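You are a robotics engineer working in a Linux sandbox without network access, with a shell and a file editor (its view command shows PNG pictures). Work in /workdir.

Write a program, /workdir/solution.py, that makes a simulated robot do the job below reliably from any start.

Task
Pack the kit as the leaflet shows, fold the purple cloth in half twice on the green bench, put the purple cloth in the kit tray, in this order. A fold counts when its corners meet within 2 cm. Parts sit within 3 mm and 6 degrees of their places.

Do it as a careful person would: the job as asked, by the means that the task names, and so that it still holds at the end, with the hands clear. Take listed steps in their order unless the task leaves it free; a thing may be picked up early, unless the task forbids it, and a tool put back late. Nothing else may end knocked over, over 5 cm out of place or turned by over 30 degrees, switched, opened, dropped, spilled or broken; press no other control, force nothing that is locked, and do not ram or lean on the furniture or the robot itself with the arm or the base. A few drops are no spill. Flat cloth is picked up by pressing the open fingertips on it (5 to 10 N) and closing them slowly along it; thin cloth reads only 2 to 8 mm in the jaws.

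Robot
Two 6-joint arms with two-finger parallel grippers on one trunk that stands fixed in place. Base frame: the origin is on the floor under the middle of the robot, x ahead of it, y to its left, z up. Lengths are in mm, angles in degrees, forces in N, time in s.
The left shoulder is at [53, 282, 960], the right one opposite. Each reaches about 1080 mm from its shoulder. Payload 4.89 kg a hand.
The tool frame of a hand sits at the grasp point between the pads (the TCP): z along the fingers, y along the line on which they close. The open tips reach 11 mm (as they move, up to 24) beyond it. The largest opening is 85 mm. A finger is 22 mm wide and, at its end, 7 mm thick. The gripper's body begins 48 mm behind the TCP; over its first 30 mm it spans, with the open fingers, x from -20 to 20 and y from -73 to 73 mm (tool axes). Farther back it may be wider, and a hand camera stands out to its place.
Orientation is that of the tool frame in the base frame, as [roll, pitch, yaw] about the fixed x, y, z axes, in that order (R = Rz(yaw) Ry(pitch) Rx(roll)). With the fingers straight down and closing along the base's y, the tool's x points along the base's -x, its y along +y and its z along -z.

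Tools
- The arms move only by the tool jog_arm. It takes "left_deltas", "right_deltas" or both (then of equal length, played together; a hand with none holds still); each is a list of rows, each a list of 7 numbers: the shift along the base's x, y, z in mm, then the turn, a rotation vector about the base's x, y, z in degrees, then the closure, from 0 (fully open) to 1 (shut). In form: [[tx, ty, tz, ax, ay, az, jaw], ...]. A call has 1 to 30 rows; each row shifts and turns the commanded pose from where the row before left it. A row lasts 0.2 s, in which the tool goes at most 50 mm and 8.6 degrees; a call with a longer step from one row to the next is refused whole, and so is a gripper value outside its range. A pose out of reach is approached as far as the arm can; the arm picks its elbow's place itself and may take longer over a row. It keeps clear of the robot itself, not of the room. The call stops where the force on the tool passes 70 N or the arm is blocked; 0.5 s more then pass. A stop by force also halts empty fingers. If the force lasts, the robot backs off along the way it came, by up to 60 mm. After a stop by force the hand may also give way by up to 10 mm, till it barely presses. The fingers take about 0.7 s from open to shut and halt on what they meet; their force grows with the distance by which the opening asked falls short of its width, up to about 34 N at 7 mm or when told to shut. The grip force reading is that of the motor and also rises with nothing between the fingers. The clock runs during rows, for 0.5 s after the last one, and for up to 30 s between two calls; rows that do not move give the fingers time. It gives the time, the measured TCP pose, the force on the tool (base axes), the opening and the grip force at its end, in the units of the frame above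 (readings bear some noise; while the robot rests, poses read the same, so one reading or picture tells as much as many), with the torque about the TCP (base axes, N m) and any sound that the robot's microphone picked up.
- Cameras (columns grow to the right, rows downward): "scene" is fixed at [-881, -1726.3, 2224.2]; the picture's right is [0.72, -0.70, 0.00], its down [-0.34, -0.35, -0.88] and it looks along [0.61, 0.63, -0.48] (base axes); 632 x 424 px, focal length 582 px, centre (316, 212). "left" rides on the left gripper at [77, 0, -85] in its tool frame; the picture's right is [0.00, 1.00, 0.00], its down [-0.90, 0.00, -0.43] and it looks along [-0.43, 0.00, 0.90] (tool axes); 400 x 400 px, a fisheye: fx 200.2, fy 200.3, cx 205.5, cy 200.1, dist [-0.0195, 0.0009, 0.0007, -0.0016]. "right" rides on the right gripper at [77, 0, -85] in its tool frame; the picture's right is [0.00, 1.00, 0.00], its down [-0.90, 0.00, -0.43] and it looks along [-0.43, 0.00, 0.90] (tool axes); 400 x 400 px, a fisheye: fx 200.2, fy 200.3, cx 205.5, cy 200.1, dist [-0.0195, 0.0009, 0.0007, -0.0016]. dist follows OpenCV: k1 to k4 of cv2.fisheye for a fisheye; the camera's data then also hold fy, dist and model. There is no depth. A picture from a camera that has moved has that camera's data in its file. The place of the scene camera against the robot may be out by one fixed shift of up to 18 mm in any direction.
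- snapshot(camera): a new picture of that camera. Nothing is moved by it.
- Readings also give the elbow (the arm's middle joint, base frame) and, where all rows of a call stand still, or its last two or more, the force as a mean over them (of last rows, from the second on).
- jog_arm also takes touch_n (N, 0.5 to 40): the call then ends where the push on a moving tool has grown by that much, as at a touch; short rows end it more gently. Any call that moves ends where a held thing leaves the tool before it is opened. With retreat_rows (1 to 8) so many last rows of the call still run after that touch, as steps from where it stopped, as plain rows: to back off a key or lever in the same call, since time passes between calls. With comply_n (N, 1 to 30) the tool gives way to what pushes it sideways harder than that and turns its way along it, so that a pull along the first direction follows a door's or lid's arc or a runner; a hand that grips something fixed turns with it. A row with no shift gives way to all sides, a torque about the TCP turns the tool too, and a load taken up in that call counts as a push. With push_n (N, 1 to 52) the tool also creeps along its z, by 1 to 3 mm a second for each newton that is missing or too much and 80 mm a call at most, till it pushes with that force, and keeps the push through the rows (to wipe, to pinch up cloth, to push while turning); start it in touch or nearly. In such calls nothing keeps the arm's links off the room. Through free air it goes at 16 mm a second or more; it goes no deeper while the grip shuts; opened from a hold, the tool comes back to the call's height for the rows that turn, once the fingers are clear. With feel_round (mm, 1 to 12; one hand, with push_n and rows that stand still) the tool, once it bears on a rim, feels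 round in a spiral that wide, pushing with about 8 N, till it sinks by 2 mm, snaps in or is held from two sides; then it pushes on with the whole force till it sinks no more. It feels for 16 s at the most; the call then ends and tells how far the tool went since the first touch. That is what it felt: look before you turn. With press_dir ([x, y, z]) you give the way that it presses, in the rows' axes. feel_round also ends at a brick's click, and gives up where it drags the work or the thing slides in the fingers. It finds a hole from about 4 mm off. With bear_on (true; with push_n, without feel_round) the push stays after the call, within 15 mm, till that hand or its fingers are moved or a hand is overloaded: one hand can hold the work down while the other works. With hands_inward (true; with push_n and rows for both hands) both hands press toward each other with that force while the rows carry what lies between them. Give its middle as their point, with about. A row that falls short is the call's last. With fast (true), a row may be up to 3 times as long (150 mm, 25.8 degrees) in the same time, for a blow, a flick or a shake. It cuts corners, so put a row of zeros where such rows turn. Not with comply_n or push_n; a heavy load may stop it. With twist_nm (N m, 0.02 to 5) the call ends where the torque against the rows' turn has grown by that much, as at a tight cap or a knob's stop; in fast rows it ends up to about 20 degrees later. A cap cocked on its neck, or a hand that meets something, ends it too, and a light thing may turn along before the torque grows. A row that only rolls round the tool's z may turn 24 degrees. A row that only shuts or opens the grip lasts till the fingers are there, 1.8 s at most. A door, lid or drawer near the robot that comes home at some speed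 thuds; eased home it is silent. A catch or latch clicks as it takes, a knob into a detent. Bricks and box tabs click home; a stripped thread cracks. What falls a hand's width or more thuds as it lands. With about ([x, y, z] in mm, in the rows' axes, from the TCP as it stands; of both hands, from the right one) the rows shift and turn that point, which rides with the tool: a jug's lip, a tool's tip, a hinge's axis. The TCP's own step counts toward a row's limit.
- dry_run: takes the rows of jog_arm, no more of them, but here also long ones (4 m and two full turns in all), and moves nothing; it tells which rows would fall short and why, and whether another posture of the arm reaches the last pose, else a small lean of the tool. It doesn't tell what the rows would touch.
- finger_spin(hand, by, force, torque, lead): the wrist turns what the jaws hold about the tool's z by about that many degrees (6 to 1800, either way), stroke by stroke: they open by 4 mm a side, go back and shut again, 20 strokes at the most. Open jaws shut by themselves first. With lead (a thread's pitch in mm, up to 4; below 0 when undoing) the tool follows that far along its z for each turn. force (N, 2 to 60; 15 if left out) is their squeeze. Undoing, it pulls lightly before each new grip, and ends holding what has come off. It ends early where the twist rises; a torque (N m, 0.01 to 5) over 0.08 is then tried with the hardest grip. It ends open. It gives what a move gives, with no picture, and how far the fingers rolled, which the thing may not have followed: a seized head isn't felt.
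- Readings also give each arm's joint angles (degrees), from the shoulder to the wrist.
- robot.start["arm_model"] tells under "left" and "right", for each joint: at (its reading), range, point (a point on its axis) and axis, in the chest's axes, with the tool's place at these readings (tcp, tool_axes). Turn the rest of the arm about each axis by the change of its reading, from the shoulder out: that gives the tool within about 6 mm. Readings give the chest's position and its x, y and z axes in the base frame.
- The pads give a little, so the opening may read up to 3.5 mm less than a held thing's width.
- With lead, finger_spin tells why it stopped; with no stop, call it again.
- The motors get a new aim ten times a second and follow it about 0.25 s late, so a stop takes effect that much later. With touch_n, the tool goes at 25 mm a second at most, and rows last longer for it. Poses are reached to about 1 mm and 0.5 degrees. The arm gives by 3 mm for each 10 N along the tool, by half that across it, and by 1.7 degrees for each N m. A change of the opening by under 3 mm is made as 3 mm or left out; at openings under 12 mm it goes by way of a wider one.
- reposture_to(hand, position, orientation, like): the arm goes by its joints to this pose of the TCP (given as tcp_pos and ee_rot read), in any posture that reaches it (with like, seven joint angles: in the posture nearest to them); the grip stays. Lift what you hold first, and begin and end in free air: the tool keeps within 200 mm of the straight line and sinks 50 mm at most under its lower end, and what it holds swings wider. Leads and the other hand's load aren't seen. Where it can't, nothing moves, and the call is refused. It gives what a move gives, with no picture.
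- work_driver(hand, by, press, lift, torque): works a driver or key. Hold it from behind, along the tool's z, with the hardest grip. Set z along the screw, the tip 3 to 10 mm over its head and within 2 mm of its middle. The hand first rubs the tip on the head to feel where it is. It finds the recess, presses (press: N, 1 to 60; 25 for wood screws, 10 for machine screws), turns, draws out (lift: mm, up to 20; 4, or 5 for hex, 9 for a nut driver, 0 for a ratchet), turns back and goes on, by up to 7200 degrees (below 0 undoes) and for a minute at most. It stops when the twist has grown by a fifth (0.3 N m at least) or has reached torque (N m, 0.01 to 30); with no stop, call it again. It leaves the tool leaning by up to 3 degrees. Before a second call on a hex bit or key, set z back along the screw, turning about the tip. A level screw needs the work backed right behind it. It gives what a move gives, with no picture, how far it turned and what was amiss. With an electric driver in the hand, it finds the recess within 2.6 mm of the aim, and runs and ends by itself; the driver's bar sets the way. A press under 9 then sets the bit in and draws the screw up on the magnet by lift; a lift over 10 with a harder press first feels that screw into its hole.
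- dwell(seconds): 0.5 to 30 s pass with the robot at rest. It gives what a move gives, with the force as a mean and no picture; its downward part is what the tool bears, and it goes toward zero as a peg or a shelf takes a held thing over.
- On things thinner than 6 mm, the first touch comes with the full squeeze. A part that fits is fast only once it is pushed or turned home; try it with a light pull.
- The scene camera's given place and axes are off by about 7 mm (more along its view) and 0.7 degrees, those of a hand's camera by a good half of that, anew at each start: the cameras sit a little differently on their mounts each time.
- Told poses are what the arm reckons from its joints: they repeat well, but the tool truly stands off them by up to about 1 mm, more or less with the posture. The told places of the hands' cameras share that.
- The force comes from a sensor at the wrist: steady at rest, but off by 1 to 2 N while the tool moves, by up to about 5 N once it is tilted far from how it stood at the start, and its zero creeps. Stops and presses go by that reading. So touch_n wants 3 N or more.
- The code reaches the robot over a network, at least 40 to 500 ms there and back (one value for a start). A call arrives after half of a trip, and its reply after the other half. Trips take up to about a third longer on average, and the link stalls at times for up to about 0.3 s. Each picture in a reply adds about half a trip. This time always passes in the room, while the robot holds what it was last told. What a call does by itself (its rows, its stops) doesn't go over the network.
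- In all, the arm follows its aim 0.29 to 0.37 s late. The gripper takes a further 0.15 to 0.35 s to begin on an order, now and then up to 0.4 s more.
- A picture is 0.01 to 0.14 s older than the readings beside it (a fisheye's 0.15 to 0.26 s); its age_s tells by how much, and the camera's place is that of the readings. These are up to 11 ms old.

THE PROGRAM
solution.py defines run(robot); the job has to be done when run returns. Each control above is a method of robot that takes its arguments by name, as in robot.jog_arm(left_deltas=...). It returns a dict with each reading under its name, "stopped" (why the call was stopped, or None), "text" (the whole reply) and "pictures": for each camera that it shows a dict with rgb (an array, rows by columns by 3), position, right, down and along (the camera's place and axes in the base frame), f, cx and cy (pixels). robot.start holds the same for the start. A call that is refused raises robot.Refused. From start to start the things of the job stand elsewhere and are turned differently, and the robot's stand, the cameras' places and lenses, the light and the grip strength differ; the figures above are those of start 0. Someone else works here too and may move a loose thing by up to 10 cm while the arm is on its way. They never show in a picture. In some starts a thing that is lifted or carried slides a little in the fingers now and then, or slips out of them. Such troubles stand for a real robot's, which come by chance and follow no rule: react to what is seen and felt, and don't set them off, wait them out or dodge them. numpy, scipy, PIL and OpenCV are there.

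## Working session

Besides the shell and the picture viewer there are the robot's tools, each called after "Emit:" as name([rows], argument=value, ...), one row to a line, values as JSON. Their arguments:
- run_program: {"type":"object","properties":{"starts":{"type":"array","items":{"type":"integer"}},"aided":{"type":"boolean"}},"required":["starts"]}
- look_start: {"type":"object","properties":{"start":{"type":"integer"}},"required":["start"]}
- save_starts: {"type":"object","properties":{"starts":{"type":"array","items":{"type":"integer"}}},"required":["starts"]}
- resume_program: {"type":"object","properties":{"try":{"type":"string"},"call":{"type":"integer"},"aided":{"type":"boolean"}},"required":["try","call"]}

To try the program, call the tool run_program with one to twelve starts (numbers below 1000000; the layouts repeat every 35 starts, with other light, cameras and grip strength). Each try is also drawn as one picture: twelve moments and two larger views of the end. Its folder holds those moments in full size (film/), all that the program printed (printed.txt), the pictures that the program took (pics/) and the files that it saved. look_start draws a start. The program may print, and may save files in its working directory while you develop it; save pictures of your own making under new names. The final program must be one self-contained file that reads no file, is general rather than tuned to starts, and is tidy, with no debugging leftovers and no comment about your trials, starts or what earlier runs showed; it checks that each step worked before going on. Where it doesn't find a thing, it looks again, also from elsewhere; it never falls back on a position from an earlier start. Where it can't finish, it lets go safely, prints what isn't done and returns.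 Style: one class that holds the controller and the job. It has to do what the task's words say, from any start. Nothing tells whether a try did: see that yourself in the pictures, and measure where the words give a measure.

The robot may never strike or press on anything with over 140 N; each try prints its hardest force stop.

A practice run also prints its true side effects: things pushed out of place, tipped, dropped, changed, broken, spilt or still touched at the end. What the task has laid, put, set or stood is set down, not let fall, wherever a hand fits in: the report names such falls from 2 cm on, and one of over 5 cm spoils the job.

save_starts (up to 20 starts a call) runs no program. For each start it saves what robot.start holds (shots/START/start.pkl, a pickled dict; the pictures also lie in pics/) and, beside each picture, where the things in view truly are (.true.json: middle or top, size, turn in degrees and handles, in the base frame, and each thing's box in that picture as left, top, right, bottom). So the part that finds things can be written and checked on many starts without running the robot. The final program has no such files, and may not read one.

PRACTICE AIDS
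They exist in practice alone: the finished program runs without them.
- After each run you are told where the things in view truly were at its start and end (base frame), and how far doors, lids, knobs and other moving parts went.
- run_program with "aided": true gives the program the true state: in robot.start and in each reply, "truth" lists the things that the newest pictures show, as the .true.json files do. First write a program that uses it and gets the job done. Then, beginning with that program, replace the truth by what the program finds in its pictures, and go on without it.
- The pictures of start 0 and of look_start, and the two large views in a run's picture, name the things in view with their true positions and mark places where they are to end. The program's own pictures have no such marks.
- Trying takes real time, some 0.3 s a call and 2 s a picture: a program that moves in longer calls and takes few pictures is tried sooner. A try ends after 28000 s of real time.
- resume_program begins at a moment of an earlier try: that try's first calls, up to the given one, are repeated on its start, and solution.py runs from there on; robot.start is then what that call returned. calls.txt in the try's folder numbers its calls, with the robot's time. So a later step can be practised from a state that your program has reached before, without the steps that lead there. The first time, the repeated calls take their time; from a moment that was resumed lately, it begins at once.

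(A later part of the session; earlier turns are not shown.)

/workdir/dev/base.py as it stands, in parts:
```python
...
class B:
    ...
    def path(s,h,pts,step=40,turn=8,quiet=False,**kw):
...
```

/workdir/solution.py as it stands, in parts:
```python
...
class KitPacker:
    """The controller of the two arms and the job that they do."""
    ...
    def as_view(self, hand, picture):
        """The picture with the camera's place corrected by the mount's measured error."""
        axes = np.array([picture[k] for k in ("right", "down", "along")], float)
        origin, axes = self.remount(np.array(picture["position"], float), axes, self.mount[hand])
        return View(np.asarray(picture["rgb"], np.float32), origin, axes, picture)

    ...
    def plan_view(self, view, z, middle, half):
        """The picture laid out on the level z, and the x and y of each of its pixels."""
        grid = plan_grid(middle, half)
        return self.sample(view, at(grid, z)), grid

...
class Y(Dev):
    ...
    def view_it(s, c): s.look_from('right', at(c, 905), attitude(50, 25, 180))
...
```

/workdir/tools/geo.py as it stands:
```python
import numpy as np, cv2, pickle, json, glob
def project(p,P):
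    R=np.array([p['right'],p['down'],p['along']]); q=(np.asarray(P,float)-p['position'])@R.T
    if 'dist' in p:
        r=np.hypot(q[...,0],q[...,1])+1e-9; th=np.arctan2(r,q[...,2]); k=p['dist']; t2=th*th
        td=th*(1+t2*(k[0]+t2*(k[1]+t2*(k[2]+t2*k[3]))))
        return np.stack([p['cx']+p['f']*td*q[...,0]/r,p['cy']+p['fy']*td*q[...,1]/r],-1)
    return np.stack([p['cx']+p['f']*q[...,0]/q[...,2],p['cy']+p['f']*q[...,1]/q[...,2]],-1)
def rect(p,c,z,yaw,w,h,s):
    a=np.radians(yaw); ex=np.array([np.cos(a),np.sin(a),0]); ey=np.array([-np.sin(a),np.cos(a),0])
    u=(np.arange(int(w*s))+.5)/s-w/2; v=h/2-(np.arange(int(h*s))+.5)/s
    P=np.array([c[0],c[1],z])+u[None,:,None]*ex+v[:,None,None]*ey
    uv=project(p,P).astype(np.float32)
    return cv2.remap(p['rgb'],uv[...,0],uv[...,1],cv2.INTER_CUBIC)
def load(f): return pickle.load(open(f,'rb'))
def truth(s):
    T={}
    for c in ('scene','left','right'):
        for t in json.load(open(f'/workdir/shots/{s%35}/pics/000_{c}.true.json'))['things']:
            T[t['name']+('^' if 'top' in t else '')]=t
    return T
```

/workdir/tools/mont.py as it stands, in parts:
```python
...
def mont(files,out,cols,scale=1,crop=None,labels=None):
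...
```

Emit:
run_program(starts=[2,55,38,8], aided=true)

```text
start 2: the program ran to its end; ended at 311 s after 256 calls; force stops 0; side effects: none; picture: runs/062_start2/film.png
truly, at the start (base frame, mm): kit tray middle [779.0, 111.0, 769.0], turned -90.0 degrees; short black spool middle [657.0, -135.0, 766.0], turned 152.0 degrees; short red spool middle [830.0, -135.0, 766.0], turned 54.0 degrees; short teal spool middle [713.0, -239.0, 766.0], turned 142.0 degrees; short purple spool middle [772.0, -304.0, 766.0], turned 49.0 degrees; short white spool middle [888.0, -219.0, 766.0], turned -55.0 degrees; yellow bead tube middle [823.0, -55.0, 768.0], turned -22.0 degrees; pink bead tube middle [740.0, -141.0, 768.0], turned -60.0 degrees; blue bead tube middle [841.0, -277.0, 768.0], turned 10.0 degrees; orange bead tube middle [790.0, -188.0, 768.0], turned 4.0 degrees; green bead tube middle [869.0, -40.0, 768.0], turned 72.0 degrees; purple cloth middle [847.0, 415.0, 741.0], its own corners [[726.0, 568.0, 741.0], [695.0, 310.0, 741.0], [956.0, 272.0, 741.0], [988.0, 529.0, 741.0]], 100% lying open; green bench top [875.0, 310.0, 740.0], turned -90.0 degrees; kit tray top [720.0, 111.0, 745.0], turned -90.0 degrees
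truly, at the end (base frame, mm): kit tray middle [779.0, 111.0, 769.0], turned -89.0 degrees; short black spool middle [649.0, -198.0, 766.0], turned 153.0 degrees; short red spool middle [840.0, -139.0, 766.0], turned 48.0 degrees; short teal spool middle [719.0, -222.0, 766.0], turned 139.0 degrees; short purple spool middle [709.0, 78.0, 771.0], turned 50.0 degrees; short white spool middle [902.0, -214.0, 766.0], turned -54.0 degrees; yellow bead tube middle [812.0, -89.0, 752.0], turned -10.0 degrees; pink bead tube middle [695.0, -124.0, 752.0], turned -112.0 degrees; blue bead tube middle [862.0, -299.0, 752.0], turned 51.0 degrees; orange bead tube middle [681.0, 192.0, 757.0], turned 67.0 degrees; green bead tube middle [922.0, -72.0, 752.0], turned -15.0 degrees; purple cloth middle [847.0, 415.0, 741.0], its own corners [[726.0, 568.0, 741.0], [695.0, 310.0, 741.0], [956.0, 272.0, 741.0], [988.0, 529.0, 741.0]], 100% lying open; green bench top [875.0, 310.0, 740.0], turned -90.0 degrees; kit tray top [720.0, 111.0, 745.0], turned -89.0 degrees
miss    #63 heard thud
red 0 [7, 0, -109]; teal 0 [7, 21, -110]; purple 0 [-11, -2, -104]; white 0 [16, 10, -110]; yellow 90 [-10, -30, -130]; pink 90 [-44, 21, -131]; blue 90 [23, -18, -130]; orange 90 [-39, 44, -126];    #247 heard thud
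green 90 [51, -27, -130];

start 55: the program ran to its end; ended at 329 s after 266 calls; force stops 0; side effects: none; picture: runs/062_start55/film.png
truly, at the start (base frame, mm): kit tray middle [825.0, 70.0, 769.0], turned -91.0 degrees; short black spool middle [710.0, -315.0, 766.0], turned 35.0 degrees; short red spool middle [814.0, -112.0, 766.0], turned -44.0 degrees; short teal spool middle [678.0, -157.0, 766.0], turned -165.0 degrees; short purple spool middle [779.0, -211.0, 766.0], turned -49.0 degrees; short white spool middle [872.0, -230.0, 766.0], turned -119.0 degrees; yellow bead tube middle [887.0, -120.0, 768.0], turned -57.0 degrees; pink bead tube middle [744.0, -129.0, 768.0], turned -166.0 degrees; blue bead tube middle [943.0, -235.0, 768.0], turned 140.0 degrees; orange bead tube middle [767.0, -354.0, 768.0], turned 151.0 degrees; green bead tube middle [953.0, -111.0, 768.0], turned 50.0 degrees; purple cloth middle [847.0, 385.0, 741.0], its own corners [[736.0, 545.0, 741.0], [689.0, 289.0, 741.0], [947.0, 236.0, 741.0], [995.0, 491.0, 741.0]], 100% lying open; green bench top [925.0, 260.0, 740.0], turned -90.0 degrees; kit tray top [766.0, 71.0, 745.0], turned -91.0 degrees
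truly, at the end (base frame, mm): kit tray middle [825.0, 70.0, 769.0], turned -91.0 degrees; short black spool middle [718.0, -308.0, 766.0], turned 29.0 degrees; short red spool middle [817.0, -129.0, 766.0], turned -31.0 degrees; short teal spool middle [776.0, 110.0, 771.0], turned -160.0 degrees; short purple spool middle [788.0, -202.0, 766.0], turned -46.0 degrees; short white spool middle [891.0, -229.0, 766.0], turned -123.0 degrees; yellow bead tube middle [847.0, -125.0, 752.0], turned 168.0 degrees; pink bead tube middle [688.0, -139.0, 752.0], turned 101.0 degrees; blue bead tube middle [764.0, 15.0, 757.0], turned 177.0 degrees; orange bead tube middle [816.0, -353.0, 752.0], turned 94.0 degrees; green bead tube middle [917.0, -206.0, 752.0], turned 76.0 degrees; purple cloth middle [847.0, 385.0, 741.0], its own corners [[736.0, 545.0, 741.0], [689.0, 289.0, 741.0], [947.0, 236.0, 741.0], [995.0, 491.0, 741.0]], 100% lying open; green bench top [925.0, 260.0, 740.0], turned -90.0 degrees; kit tray top [766.0, 71.0, 745.0], turned -91.0 degrees
black 0 [13, 11, -110];    #73 heard thud
red 0 [-1, -10, -110]; teal 0 [11, -3, -104];    #119 heard thud
purple 0 [12, 14, -109]; white 0 [21, 5, -110];    #165 heard thud
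yellow 90 [32, -20, -131];    #188 heard thud
pink 90 [-52, -6, -131]; blue 90 [-1, -74, -126]; orange 90 [49, 5, -130]; #256 REACH green 90 [-36, -92, -131];

start 38: the program ran to its end; ended at 304 s after 252 calls; force stops 1, the hardest at 70 N; side effects: none; picture: runs/062_start38/film.png
truly, at the start (base frame, mm): kit tray middle [780.0, 107.0, 769.0], turned -92.0 degrees; short black spool middle [815.0, -190.0, 766.0], turned 113.0 degrees; short red spool middle [784.0, -66.0, 766.0], turned 127.0 degrees; short teal spool middle [698.0, -227.0, 766.0], turned -17.0 degrees; short purple spool middle [847.0, -83.0, 766.0], turned 129.0 degrees; short white spool middle [766.0, -130.0, 766.0], turned -72.0 degrees; yellow bead tube middle [904.0, -166.0, 768.0], turned 63.0 degrees; pink bead tube middle [843.0, -263.0, 768.0], turned -50.0 degrees; blue bead tube middle [669.0, -52.0, 768.0], turned 122.0 degrees; orange bead tube middle [636.0, -245.0, 768.0], turned -24.0 degrees; green bead tube middle [847.0, -136.0, 768.0], turned 96.0 degrees; purple cloth middle [833.0, 392.0, 741.0], its own corners [[661.0, 483.0, 741.0], [736.0, 234.0, 741.0], [990.0, 305.0, 741.0], [916.0, 553.0, 741.0]], 100% lying open; green bench top [875.0, 310.0, 740.0], turned -90.0 degrees; kit tray top [721.0, 109.0, 745.0], turned -92.0 degrees
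truly, at the end (base frame, mm): kit tray middle [780.0, 107.0, 769.0], turned -92.0 degrees; short black spool middle [797.0, -206.0, 766.0], turned 110.0 degrees; short red spool middle [782.0, -82.0, 766.0], turned 132.0 degrees; short teal spool middle [714.0, 47.0, 771.0], turned -17.0 degrees; short purple spool middle [879.0, -86.0, 766.0], turned 135.0 degrees; short white spool middle [749.0, -128.0, 766.0], turned -45.0 degrees; yellow bead tube middle [930.0, -171.0, 752.0], turned -44.0 degrees; pink bead tube middle [847.0, -195.0, 752.0], turned -6.0 degrees; blue bead tube middle [666.0, -108.0, 752.0], turned 179.0 degrees; orange bead tube middle [759.0, 87.0, 757.0], turned -69.0 degrees; green bead tube middle [915.0, -121.0, 752.0], turned 102.0 degrees; purple cloth middle [833.0, 392.0, 741.0], its own corners [[661.0, 483.0, 741.0], [736.0, 234.0, 741.0], [990.0, 305.0, 741.0], [916.0, 553.0, 741.0]], 100% lying open; green bench top [875.0, 310.0, 740.0], turned -90.0 degrees; kit tray top [721.0, 109.0, 745.0], turned -92.0 degrees
black 0 [-20, -13, -110];    #79 heard thud
red 0 [0, -12, -110]; teal 0 [-4, -7, -105];    #125 heard thud
purple 0 [32, 1, -109]; miss yellow 90 [28, -1, -130];  #179 STOP row 4 (right hand): the force on the tool passed  pink 90 [6, 73, -130]; blue 90 [0, -52, -130]; orange 90 [40, 20, -126];    #243 heard thud
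green 90 [69, 19, -130];

start 8: the program ran to its end; ended at 338 s after 243 calls; force stops 0; side effects: none; picture: runs/062_start8/film.png
truly, at the start (base frame, mm): kit tray middle [781.0, 61.0, 769.0], turned -91.0 degrees; short black spool middle [764.0, -240.0, 766.0], turned 116.0 degrees; short red spool middle [798.0, -104.0, 766.0], turned 16.0 degrees; short teal spool middle [669.0, -225.0, 766.0], turned 117.0 degrees; short purple spool middle [672.0, -334.0, 766.0], turned 88.0 degrees; short white spool middle [890.0, -168.0, 766.0], turned -74.0 degrees; yellow bead tube middle [719.0, -325.0, 768.0], turned 85.0 degrees; pink bead tube middle [872.0, -106.0, 768.0], turned -141.0 degrees; blue bead tube middle [799.0, -158.0, 768.0], turned -10.0 degrees; orange bead tube middle [688.0, -98.0, 768.0], turned -77.0 degrees; green bead tube middle [789.0, -343.0, 768.0], turned 167.0 degrees; purple cloth middle [849.0, 367.0, 741.0], its own corners [[759.0, 540.0, 741.0], [679.0, 293.0, 741.0], [928.0, 205.0, 741.0], [1009.0, 452.0, 741.0]], 100% lying open; green bench top [875.0, 260.0, 740.0], turned -90.0 degrees; kit tray top [722.0, 62.0, 745.0], turned -91.0 degrees
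truly, at the end (base frame, mm): kit tray middle [781.0, 61.0, 769.0], turned -91.0 degrees; short black spool middle [778.0, -248.0, 766.0], turned 112.0 degrees; short red spool middle [729.0, -121.0, 766.0], turned 17.0 degrees; short teal spool middle [671.0, -229.0, 766.0], turned 111.0 degrees; short purple spool middle [650.0, -160.0, 757.0], turned 174.0 degrees; short white spool middle [911.0, -187.0, 766.0], turned -49.0 degrees; yellow bead tube middle [795.0, -273.0, 752.0], turned -69.0 degrees; pink bead tube middle [807.0, -121.0, 752.0], turned -75.0 degrees; blue bead tube middle [878.0, -174.0, 768.0], turned 161.0 degrees; orange bead tube middle [769.0, 103.0, 757.0], turned -47.0 degrees; green bead tube middle [862.0, -301.0, 752.0], turned 139.0 degrees; purple cloth middle [849.0, 367.0, 741.0], its own corners [[759.0, 540.0, 741.0], [679.0, 293.0, 741.0], [928.0, 205.0, 741.0], [1009.0, 452.0, 741.0]], 100% lying open; green bench top [875.0, 260.0, 740.0], turned -90.0 degrees; kit tray top [722.0, 62.0, 745.0], turned -91.0 degrees
   #62 heard thud
black 0 [15, -6, -110]; miss  #90 STOP row 4 (right hand): the held thing left the tool; teal 0 [3, 6, -109]; #115 REACH purple 90 [-71, -237, -119]; white 0 [13, -8, -109]; yellow 90 [79, 53, -132]; pink 90 [-67, -11, -130]; blue 180 [80, -12, -114]; orange 90 [48, 21, -126]; miss
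```

```bash
cd /workdir && cat > tmp/t11.py <<'E'
import sys,glob,pickle; sys.path[:0]=['/workdir/tools','/workdir']
from geo import *; from mont import mont
import solution as S
def lying(runs='062'):
  for f in sorted(glob.glob(f'/workdir/runs/{runs}_*/v*view_it.pkl')):
    p=pickle.load(open(f,'rb')); k=S.KitPacker.__new__(S.KitPacker); k.mount={'right':p['mount']}; v=k.as_view('right',p)
    t=min((t for t in p['truth'] if 'tilt' in t and ('spool' in t['name'] or 'tube' in t['name'])),key=lambda t:np.linalg.norm(np.array(t['centre'][:2])-v.origin[:2]))
    if t['tilt']: yield f,p,k,v,t
if __name__=='__main__':
  ims=[];labs=[]
  for f,p,k,v,t in lying():
    im=k.plan_view(v,t['centre'][2],np.array(t['centre']),45)[0]; ims.append(np.ascontiguousarray(np.clip(im,0,255).astype(np.uint8)[::-1,::-1])); labs.append(f.split('/')[-2][9:]+' '+t['name'][:12]+f" {t['yaw']:.0f}")
  mont(ims,'/workdir/tmp/a.png',7,2.6,labels=labs)
E
python tmp/t11.py; sed -n 176,181p runs/062_start38/calls.txt
```

```text
176 216.0 s jog_arm
177 217.1 s dwell
178 217.2 s snapshot
179 218.8 s jog_arm
180 219.9 s dwell
181 219.9 s snapshot
```

View /workdir/tmp/a.png

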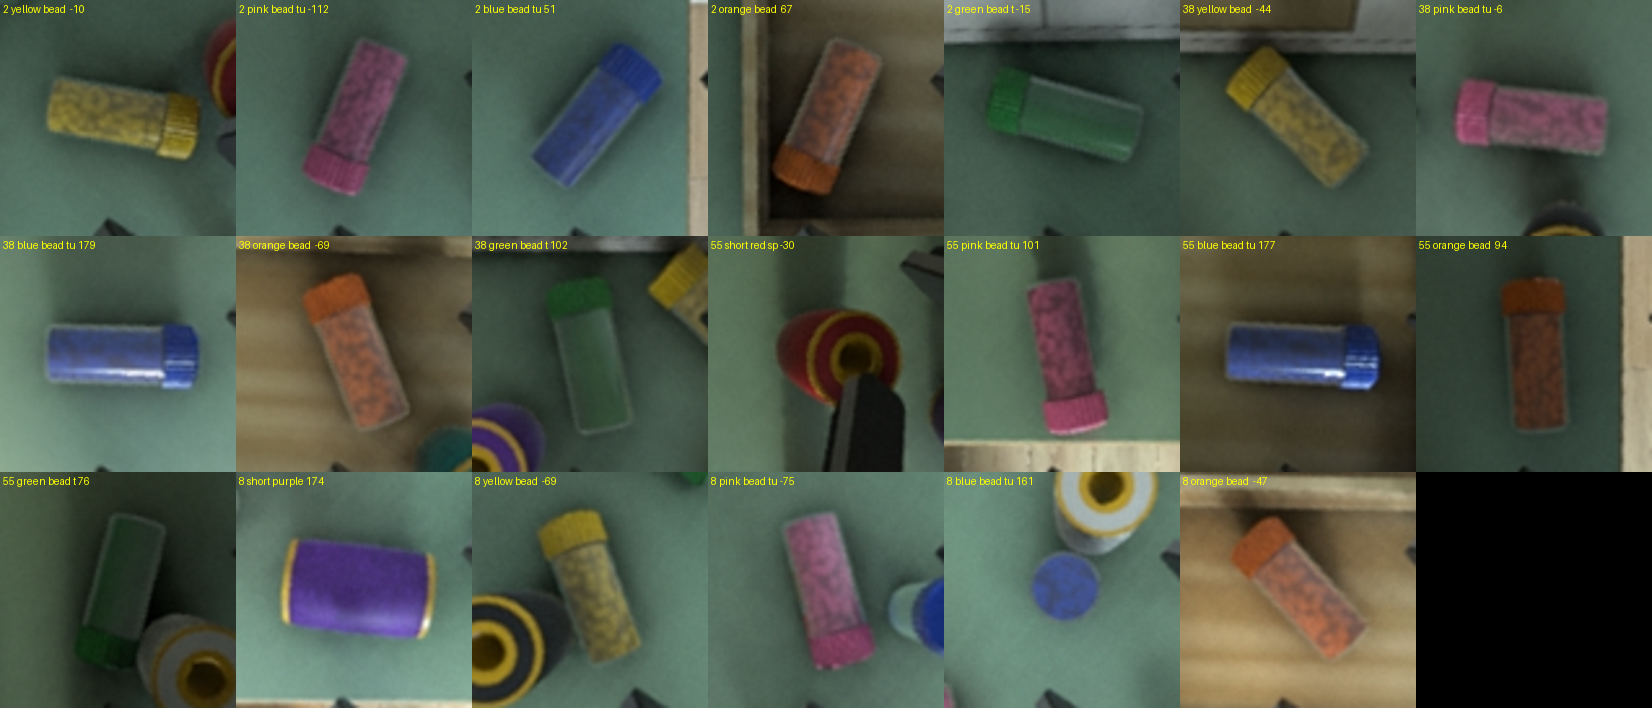

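```bash
cd /workdir; wc -l src/*; cat build.sh clean.sh; cat src/p0_head* src/p1_move*
```

```text
   79 src/dbg.py
  138 src/p0_head.py
   92 src/p1_move.py
  135 src/p2_see.py
   67 src/p3_plan.py
  255 src/p4_survey.py
  159 src/p5_kit.py
  101 src/p6_cloth_see.py
  368 src/p7_cloth.py
   28 src/p9_run.py
   67 src/x1.py
   21 src/x2.py
 1510 total
#!/bin/bash
cd /workdir; cat src/p[0-9]*.py > solution.py; for f in "$@"; do cat $f >> solution.py; done; python -m py_compile solution.py && wc -l solution.py
#!/bin/bash
cd /workdir; cat src/p[0-9]*.py | grep -v -E '^\s*self\.(note|probe)\(|^\s*self\.dbg = ' > solution.py; python -m py_compile solution.py && wc -l solution.py; grep -n -E 'self\.v\[|dbg|probe|note\(' solution.py
"""Packs the sewing kit as its leaflet shows, folds the cloth twice and lays it in the tray."""
import re
from dataclasses import dataclass
from itertools import combinations, product

import cv2
import numpy as np
from scipy import ndimage
from scipy.optimize import least_squares, linear_sum_assignment
from scipy.spatial.transform import Rotation

HANDS = ("left", "right")
UP = np.array([0.0, 0.0, 1.0])
SIDE = {"left": 1, "right": -1}
ROLL = {"left": 0, "right": 180}            # the right hand works with its camera on top
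CAMERA = np.array([77.0, 0.0, -85.0])       # a hand's camera in its tool frame
FINGER_TIP = 24.0                           # how far shut fingers reach beyond the TCP

# Sizes of the things, in mm. In the tray's frame u runs along the rack, to the right as the
# leaflet draws it, and v from the cloth's compartment toward the rack.
BENCH = 740.0
EDGE_BAND = 10.5        # the bare wood in front of the bench's green top
TRAY_HALF = np.array([112.0, 145.0])
TRAY_RIM, RACK_TOP, PEG_TOP, TRAY_FLOOR = BENCH + 38, BENCH + 24, BENCH + 58, BENCH + 5
HOLE_RADIUS = 11.75
SLOTS_U = 42.0 * np.arange(-2, 3)
COMPARTMENT_V, COMPARTMENT_HALF = -59.0, np.array([106.0, 80.0])
KINDS = {
    "spool": dict(radius=17.0, height=52.0, row_v=111.5, bite=8.0, seat=RACK_TOP),
    "tube": dict(radius=12.0, height=56.0, row_v=50.0, bite=5.0, seat=TRAY_FLOOR),
}
LEAFLET_LEAN = 28.0
CARRY = BENCH + 86      # the level of a carried part's foot: over everything on the bench
PAD_SPOTS = ((0, 7), (0, 13), (4, 17))      # where on a pad to take a part: across it, along it
JAW_PLAY = 3.0          # between each open finger and a part

CLOTH = 262.0           # a side of the open cloth
CLOTH_TOP = BENCH + 1
OVERHANG = 65.0         # how far the once folded cloth hangs over the bench's edge to be taken
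CORNER_OUT = 28.0       # how far the twice folded cloth's loose corners stick out there, and which way
CORNER_WAY = 150.0
DOWNWARD = [0, 0, -1]


class Failure(Exception):
    """A step could not be done."""


@dataclass
class View:
    """A hand camera's picture, with the place and the axes (as rows) that it was taken from."""
    rgb: np.ndarray
    origin: np.ndarray
    axes: np.ndarray
    lens: dict


@dataclass(eq=False)
class Part:
    """A spool or a tube: where it stands, on which level, and the slot that it belongs in."""
    kind: str
    colour: np.ndarray
    xy: np.ndarray
    foot: float = BENCH
    slot: int = -1
    seated: bool = False

    @property
    def radius(self):
        return KINDS[self.kind]["radius"]

    @property
    def height(self):
        return KINDS[self.kind]["height"]

    @property
    def top(self):
        return self.foot + self.height


def unit(v):
    return np.asarray(v, float) / np.linalg.norm(v)


def at(xy, z):
    """Points of the plan, raised to the height z."""
    xy = np.asarray(xy, float)[..., :2]
    return np.concatenate([xy, np.broadcast_to(z, xy.shape[:-1])[..., None]], -1)


def heading(degrees):
    a = np.radians(degrees)
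    return np.stack([np.cos(a), np.sin(a)], -1)


def bearing(v):
    return float(np.degrees(np.arctan2(v[1], v[0])))


def turn(axis, degrees):
    return Rotation.from_rotvec(np.asarray(axis, float) * degrees, degrees=True).as_matrix()


def attitude(toward, lean, roll=0):
    """Tool axes for fingers that lean toward a bearing.

    With no roll they close across that bearing, and the camera is below the leaning hand.
    """
    return turn(UP, toward) @ turn([0, -1, 0], lean) @ turn(UP, roll) @ np.diag([-1.0, 1.0, -1.0])


def plan_grid(middle, half):
    """A square of points around a middle, a millimetre apart."""
    span = np.arange(-half, half + 1.0)
    return np.stack(np.meshgrid(span, span, indexing="ij"), -1) + middle[:2]


def disc(radius):
    return cv2.getStructuringElement(cv2.MORPH_ELLIPSE, (2 * radius + 1, 2 * radius + 1))


def chroma(rgb):
    """Red and blue against green, as log ratios: the colour apart from the light's strength."""
    log = np.log(np.maximum(rgb, 0) + 10.0)
    return log[..., [0, 2]] - log[..., 1:2]


def warmth(rgb):
    return chroma(rgb) @ np.float32([1, -1])


def yellowness(rgb):
    return np.maximum(np.minimum(rgb[..., 0], rgb[..., 1]) - rgb[..., 2], 0)


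PARKED = {"left": ([600, 520, 1030], attitude(0, 0)), "right": ([640, -330, 1000], attitude(50, 20, 180))}


class KitPacker:
    """The controller of the two arms and the job that they do."""

    def __init__(self, robot):
        self.robot = robot
        self.reading = robot.start
        self.gap = {hand: 85.0 for hand in HANDS}
        self.mount = {hand: np.zeros(6) for hand in HANDS}
        self.busy = "right"
        self.parts = []
        self.tray_middle = self.tray_axes = self.leaflet_foot = self.edge = None

    # ------------------------------------------------------------------ moving

    def pose(self, hand):
        axes = Rotation.from_euler("xyz", self.reading[hand + "_ee_rot"], degrees=True).as_matrix()
        return np.array(self.reading[hand + "_tcp_pos"], float), axes

    def play(self, *legs, step=45.0, twist=8.0, **options):
        """Moves through the legs and tells whether the hands got to the end of them.

        A leg maps hands to (position, axes, gap), where None keeps what is; under "rows" it may
        name the least number of rows that it lasts.
        """
        hands = [hand for hand in HANDS if any(hand in leg for leg in legs)]
        now = {hand: (*self.pose(hand), self.gap[hand]) for hand in hands}
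        rows, owners = {hand: [] for hand in hands}, []
        for number, leg in enumerate(legs):
            count, changes = leg.get("rows", 1), {}
            for hand in hands:
                old = now[hand]
                new = now[hand] = [o if n is None else n for o, n in zip(old, leg.get(hand, old))]
                shift = np.asarray(new[0], float) - old[0]
                swing = Rotation.from_matrix(new[1] @ old[1].T).as_rotvec(degrees=True)
                count = int(np.ceil(max(count, np.linalg.norm(shift) / step, np.linalg.norm(swing) / twist)))
                changes[hand] = np.r_[shift, swing], old[2], new[2]
            owners += [number] * count
            for hand, (change, old_gap, new_gap) in changes.items():
                for gap in np.linspace(old_gap, new_gap, count + 1)[1:]:
                    rows[hand].append([*(change / count).tolist(), float(np.clip(1 - gap / 85, 0, 1))])
        for first in range(0, len(owners), 30):
            deltas = {hand + "_deltas": rows[hand][first:first + 30] for hand in hands}
            self.reading = self.robot.jog_arm(**deltas, **options)
            stop = self.reading["stopped"] or ""
            row = re.search(r"row (\d+)", stop)
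            last = min(first + (int(row[1]) if row else 30), len(owners)) - 1
            for hand in hands:
                self.gap[hand] = 85 * (1 - rows[hand][last][6])
            if "left the tool" in stop:         # also told when fingers only leave the cloth that they touched
                rest = legs[owners[last]:]
                return self.play({**dict.fromkeys(hands, (None, None, None)), **rest[0]}, *rest[1:],
                                 step=step, twist=twist, **options)
            if stop or any("out of reach" in key for key in self.reading):
                return False
        return True

    def go(self, hand, position=None, axes=None, gap=None, rows=1, **options):
        return self.play({hand: (position, axes, gap), "rows": rows}, **options)

    def settle(self, hand, position, axes):
        """Takes out what is left of a move's error."""
        for _ in range(3):
            here, turned = self.pose(hand)
            if (np.linalg.norm(here - position) < 0.3
                    and Rotation.from_matrix(turned @ axes.T).magnitude() < np.radians(0.2)):
                break
            self.go(hand, position, axes, rows=2)

    def look(self, hand):
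        self.reading = self.robot.dwell(seconds=0.5)        # a picture lags, so come to rest first
        self.view = self.as_view(hand, self.robot.snapshot(camera=hand)["pictures"][hand])
        return self.view

    def look_from(self, hand, place, axes):
        """Brings the hand's camera to a place, or as near to it as the arm gets, and looks."""
        self.go(hand, np.asarray(place, float) - axes @ CAMERA, axes)
        return self.look(hand)

    @staticmethod
    def in_reach(hand, position, axes):
        """Whether the arm gets to the pose without being stretched out or wound up at the wrist."""
        side = SIDE[hand]
        wrist = position - 241.8 * axes[:, 2] - [60, 420 * side, 960]
        across = np.hypot(*wrist[:2])
        if across < 250:
            return False
        forward = at(heading(bearing(wrist) + side * np.degrees(np.arcsin(133.7 / across))), 0)
        link = unit(np.cross(axes[:, 2], np.cross(UP, forward)))
        forearm = wrist - 100 * link
        roll = np.degrees(np.arctan2(axes[:, 1] @ link, -axes[:, 0] @ link))
        return bool(np.hypot(forearm @ forward, forearm[2]) < 803 and -120 < roll < 170)
```

```bash
cd /workdir; cat src/p2_see* src/p3_plan*
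```

```text
    # ------------------------------------------------------------------ seeing

    def as_view(self, hand, picture):
        """The picture with the camera's place corrected by the mount's measured error."""
        axes = np.array([picture[k] for k in ("right", "down", "along")], float)
        origin, axes = self.remount(np.array(picture["position"], float), axes, self.mount[hand])
        return View(np.asarray(picture["rgb"], np.float32), origin, axes, picture)

    @staticmethod
    def remount(origin, axes, error):
        return origin + error[:3] @ axes, turn(error[3:], 1) @ axes

    @staticmethod
    def sample(view, points):
        """The colours in which a two-dimensional array of points in the room appears."""
        q = (points - view.origin) @ view.axes.T
        off_axis = np.hypot(q[..., 0], q[..., 1]) + 1e-9
        angle = np.arctan2(off_axis, q[..., 2])
        lens = view.lens
        spread = angle * np.polyval([*lens["dist"][::-1], 1.0], angle ** 2) / off_axis
        cols = (lens["cx"] + lens["f"] * spread * q[..., 0]).astype(np.float32)
        rows = (lens["cy"] + lens["fy"] * spread * q[..., 1]).astype(np.float32)
        return cv2.remap(view.rgb, cols, rows, cv2.INTER_CUBIC)

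    def plan_view(self, view, z, middle, half):
        """The picture laid out on the level z, and the x and y of each of its pixels."""
        grid = plan_grid(middle, half)
        return self.sample(view, at(grid, z)), grid

    @staticmethod
    def ring_mean(image, inner, outer):
        span = np.arange(-int(outer) - 1, int(outer) + 2)
        r = np.hypot(span[:, None], span)
        kernel = np.clip(np.minimum(r - inner, outer - r) + 0.5, 0, 1).astype(np.float32)
        return cv2.filter2D(image, -1, kernel / kernel.sum())

    @staticmethod
    def peaks(score, least, grid, most=14):
        found = np.argwhere((score == ndimage.maximum_filter(score, 21)) & (score > least))
        found = found[np.argsort(-score[tuple(found.T)])][:most]
        return [grid[tuple(k)] for k in found]

    def ring_colour(self, view, xy, z, radii):
        points = xy + np.asarray(radii, float)[:, None, None] * heading(np.arange(0, 360, 15))
        return np.median(self.sample(view, at(points, z)).reshape(-1, 3), 0)

    def fit_circle(self, view, kind, xy, z):
        """The middle of a hole or of a part's top near xy, from its edges; None if there is none."""
        xy = np.array(xy[:2], float)
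        start = xy.copy()
        offsets = np.arange(-6, 6.01, 0.25)
        edges = {"hole": [(HOLE_RADIUS, 1)], "tube": [(11.8, 1)], "spool": [(8.9, -1), (14.0, 1)]}[kind]
        faint = {"hole": 0.1, "tube": 2.0, "spool": 0.4}[kind]
        for window in (4.0, 2.5, 1.5, 1.2):
            spokes = heading(np.arange(0, 360, 7.5))
            if kind == "tube":      # toward the camera the cap's side hides the edge of its top
                away = (xy - view.origin[:2]) / (view.origin[2] - z)
                spokes = spokes[spokes @ away > -0.03]
                own = self.ring_colour(view, xy, z, [2, 4, 6])
            misses, strengths = [], []
            for radius, sign in edges:
                rgb = self.sample(view, at(xy + spokes[:, None] * (radius + offsets)[:, None], z))
                if kind == "tube":
                    level = np.linalg.norm(rgb - own, axis=-1)
                    level += 60 * np.linalg.norm(chroma(rgb) - chroma(own), axis=-1)
                else:
                    level = yellowness(rgb) if kind == "spool" else np.sqrt(np.maximum(rgb.sum(-1), 1))
                slope = np.maximum(sign * ndimage.gaussian_filter1d(level, 1.5, order=1), 0)
                weight = (slope * np.exp(-0.5 * (offsets / window) ** 2)) ** 4 + 1e-12
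                misses.append(weight @ offsets / weight.sum(1))
                strengths.append(weight.max(1) ** 0.25)
            misses, strengths = np.concatenate(misses), np.concatenate(strengths)
            terms = np.c_[np.tile(spokes, (len(edges), 1)), np.repeat(np.eye(len(edges)), len(spokes), 0)]
            clear = np.minimum(strengths / min(np.median(strengths), 3 * faint), 1)
            weight = clear
            for _ in range(6):
                normal = terms.T @ (terms * weight[:, None]) + np.diag([0.1, 0.1] + [4.0] * len(edges))
                fit = np.linalg.solve(normal, terms.T @ (weight * misses))
                left = misses - terms @ fit
                weight = clear / (1 + (left / 0.4) ** 2)
            xy += fit[:2]
        on_circle = np.mean((np.abs(left) < 0.7) & (clear > 0.3))
        self.dbg = (on_circle, fit[2:], np.median(strengths))
        if (on_circle < 0.65 or np.abs(fit[2:]).max() > 1.3 or np.median(strengths) < faint
                or np.linalg.norm(xy - start) > 9):
            return None
        return xy

    def find_holes(self, view, middle, half):
        image, grid = self.plan_view(view, RACK_TOP, middle, half)
        light = np.log(np.maximum(image.mean(-1), 0) + 10)
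        around = self.ring_mean(light, 13.5, 16.5)
        uneven = np.sqrt(np.maximum(self.ring_mean(light ** 2, 13.5, 16.5) - around ** 2, 0))
        score = around - self.ring_mean(light, -1, 10) - 1.5 * uneven
        fits = [self.fit_circle(view, "hole", xy, RACK_TOP) for xy in self.peaks(score, 0.25, grid)]
        return [xy for xy in fits if xy is not None]

    def find_tops(self, view, kind, foot, middle, half):
        """The parts of one kind that stand upright on the level foot, as (xy, colour)."""
        z = foot + KINDS[kind]["height"]
        image, grid = self.plan_view(view, z, middle, half)
        if kind == "spool":
            span = np.arange(-16, 17)
            r = np.hypot(span[:, None], span)
            rings = np.exp(-0.5 * ((r - 7.3) / 1.8) ** 2) + 0.7 * np.exp(-0.5 * ((r - 15.2) / 1.5) ** 2)
            rings = np.where(r < 16.5, rings - rings[r < 16.5].mean(), 0).astype(np.float32)
            yellow = yellowness(image)
            spread = self.ring_mean(yellow ** 2, -1, 16.5) - self.ring_mean(yellow, -1, 16.5) ** 2
            score = cv2.filter2D(yellow, -1, rings / np.sqrt((rings ** 2).sum() * (r < 16.5).sum()))
            guesses = self.peaks(score / np.sqrt(np.maximum(spread, 0) + 9), 0.35, grid)
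        else:
            tint = chroma(image)
            inside = self.ring_mean(tint, -1, 9.5)
            uneven = np.sqrt(np.maximum(self.ring_mean(tint ** 2, -1, 9.5) - inside ** 2, 0).sum(-1))
            contrast = np.linalg.norm(inside - self.ring_mean(tint, 13, 17), axis=-1)
            guesses = self.peaks(contrast - 1.5 * uneven, 0.12, grid, 24)
        tops = []
        for guess in guesses:
            xy = self.fit_circle(view, kind, guess, z)
            if xy is None or any(np.linalg.norm(xy - other) < 15 for other, _ in tops):
                continue
            colour = self.top_colour(view, kind, xy, z)
            if colour is not None:
                tops.append((xy, colour))
        return tops

    def top_colour(self, view, kind, xy, z):
        """The tint of a part's top and, for a spool, its lightness against its own yellow ring."""
        if kind == "tube":
            rgb = self.ring_colour(view, xy, z, [2, 5, 8])
            return np.r_[chroma(rgb), 0.0] if np.linalg.norm(chroma(rgb)) > 0.45 else None
        rgb = self.ring_colour(view, xy, z, [11, 12])
        ring = self.ring_colour(view, xy, z, [7, 8])
        return np.r_[chroma(rgb), np.log((rgb.mean() + 10) / (ring.mean() + 10))]

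    # ------------------------------------------------------------------ planning grasps

    def on_tray(self, u, v):
        return self.tray_middle + np.stack(np.broadcast_arrays(u, v), -1) @ self.tray_axes

    def slot_place(self, kind, slot):
        return self.on_tray(SLOTS_U[slot], KINDS[kind]["row_v"])

    @staticmethod
    def hand_shape(gap):
        """Points on the outside of a hand, in its tool frame."""
        half = gap / 2
        blocks = [  # half width, inner and outer side, from and to along the fingers
            (11, half, half + 7, -15, 22), (14, half + 5, half + 22, -30, -18), (18, half, half + 30, -48, -32),
            (20, 0, max(half + 30, 62), -78, -48), (42, 0, 45, -160, -80), (60, 0, 60, -290, -170)]
        points = [[x, side * y, z] for width, inner, outer, back, front in blocks for side in (-1, 1)
                  for x in (-width, 0, width) for y in (inner, outer) for z in np.linspace(back, front, 5)]
        return np.array(points + [CAMERA + 22 * side * d for d in np.eye(3) for side in (-1, 1)])

    def clearance(self, part, xy, points):
        """The room between points of a hand and everything but the part, which is to stand at xy."""
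        posts = [(*other.xy, other.radius, other.top) for other in self.parts
                 if part is None or (other.kind, other.slot) != (part.kind, part.slot)]
        posts += [(*peg, 5, PEG_TOP) for peg in self.slot_place("spool", np.arange(5))
                  if np.linalg.norm(peg - xy) > 10]
        posts = np.array(posts)[:, None]
        low = points[points[:, 2] < CARRY + 10]
        by_posts = np.maximum(np.linalg.norm(low[:, :2] - posts[..., :2], axis=-1) - posts[..., 2],
                              low[:, 2] - posts[..., 3])
        outside = (np.abs((low[:, :2] - self.tray_middle) @ self.tray_axes.T) - TRAY_HALF).max(1)
        by_walls = np.maximum(np.maximum(outside, -outside - 6), low[:, 2] - TRAY_RIM)
        leaflet = self.leaflet_foot - 8 + (points[:, 2] - BENCH) * np.tan(np.radians(LEAFLET_LEAN))
        return float(min(by_posts.min(initial=99), by_walls.min(initial=99), (leaflet - points[:, 0]).min()))

    def best_approach(self, hand, part, xy, top, lean, grip):
        """The most room that a hand can have with the part's top at a place, and its axes for that."""
        flipped = hand == "right"
        shape = self.hand_shape(2 * part.radius + 2 * JAW_PLAY)
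        best = (-np.inf, None)
        for toward in range(10, 131, 5) if flipped else range(-120, 31, 5):
            axes = attitude(toward, lean, ROLL[hand])
            tcp = at(xy, top) - axes @ grip
            if self.in_reach(hand, tcp, axes) and self.in_reach(hand, tcp + 80 * UP, axes):
                room = self.clearance(part, xy, tcp + shape @ axes.T)
                room = min(room, 6) + 0.05 * min(room, 20) - 0.004 * abs(abs(toward) - 65)
                if room > best[0]:
                    best = (room, axes)
        return best

    def plan_transfer(self, hand, part, xy, foot):
        """How to take the part and stand it at xy: the tool's axes at either end, which have one
        lean so that the part stays upright, and the place of the part's top in the tool frame."""
        best = (1.0, None)
        flipped = hand == "right"
        for lean in range(15, 51, 5) if flipped else (5, 15, 25):
            up = attitude(0, lean, ROLL[hand])[2]
            for rank, (across, along) in enumerate(PAD_SPOTS):
                grip = np.array([across if flipped else -across, 0, along]) + KINDS[part.kind]["bite"] * up
                room_to, put = self.best_approach(hand, part, xy, foot + part.height, lean, grip)
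                if room_to > best[0]:
                    room_from, take = self.best_approach(hand, part, part.xy, part.top, lean, grip)
                    worth = min(room_from, room_to) - 0.03 * abs(lean - 35) - 0.7 * rank
                    if worth > best[0]:
                        best = (worth, (take, put, grip))
                        self.dbg = min(room_from, room_to), rank
        return best[1]
```

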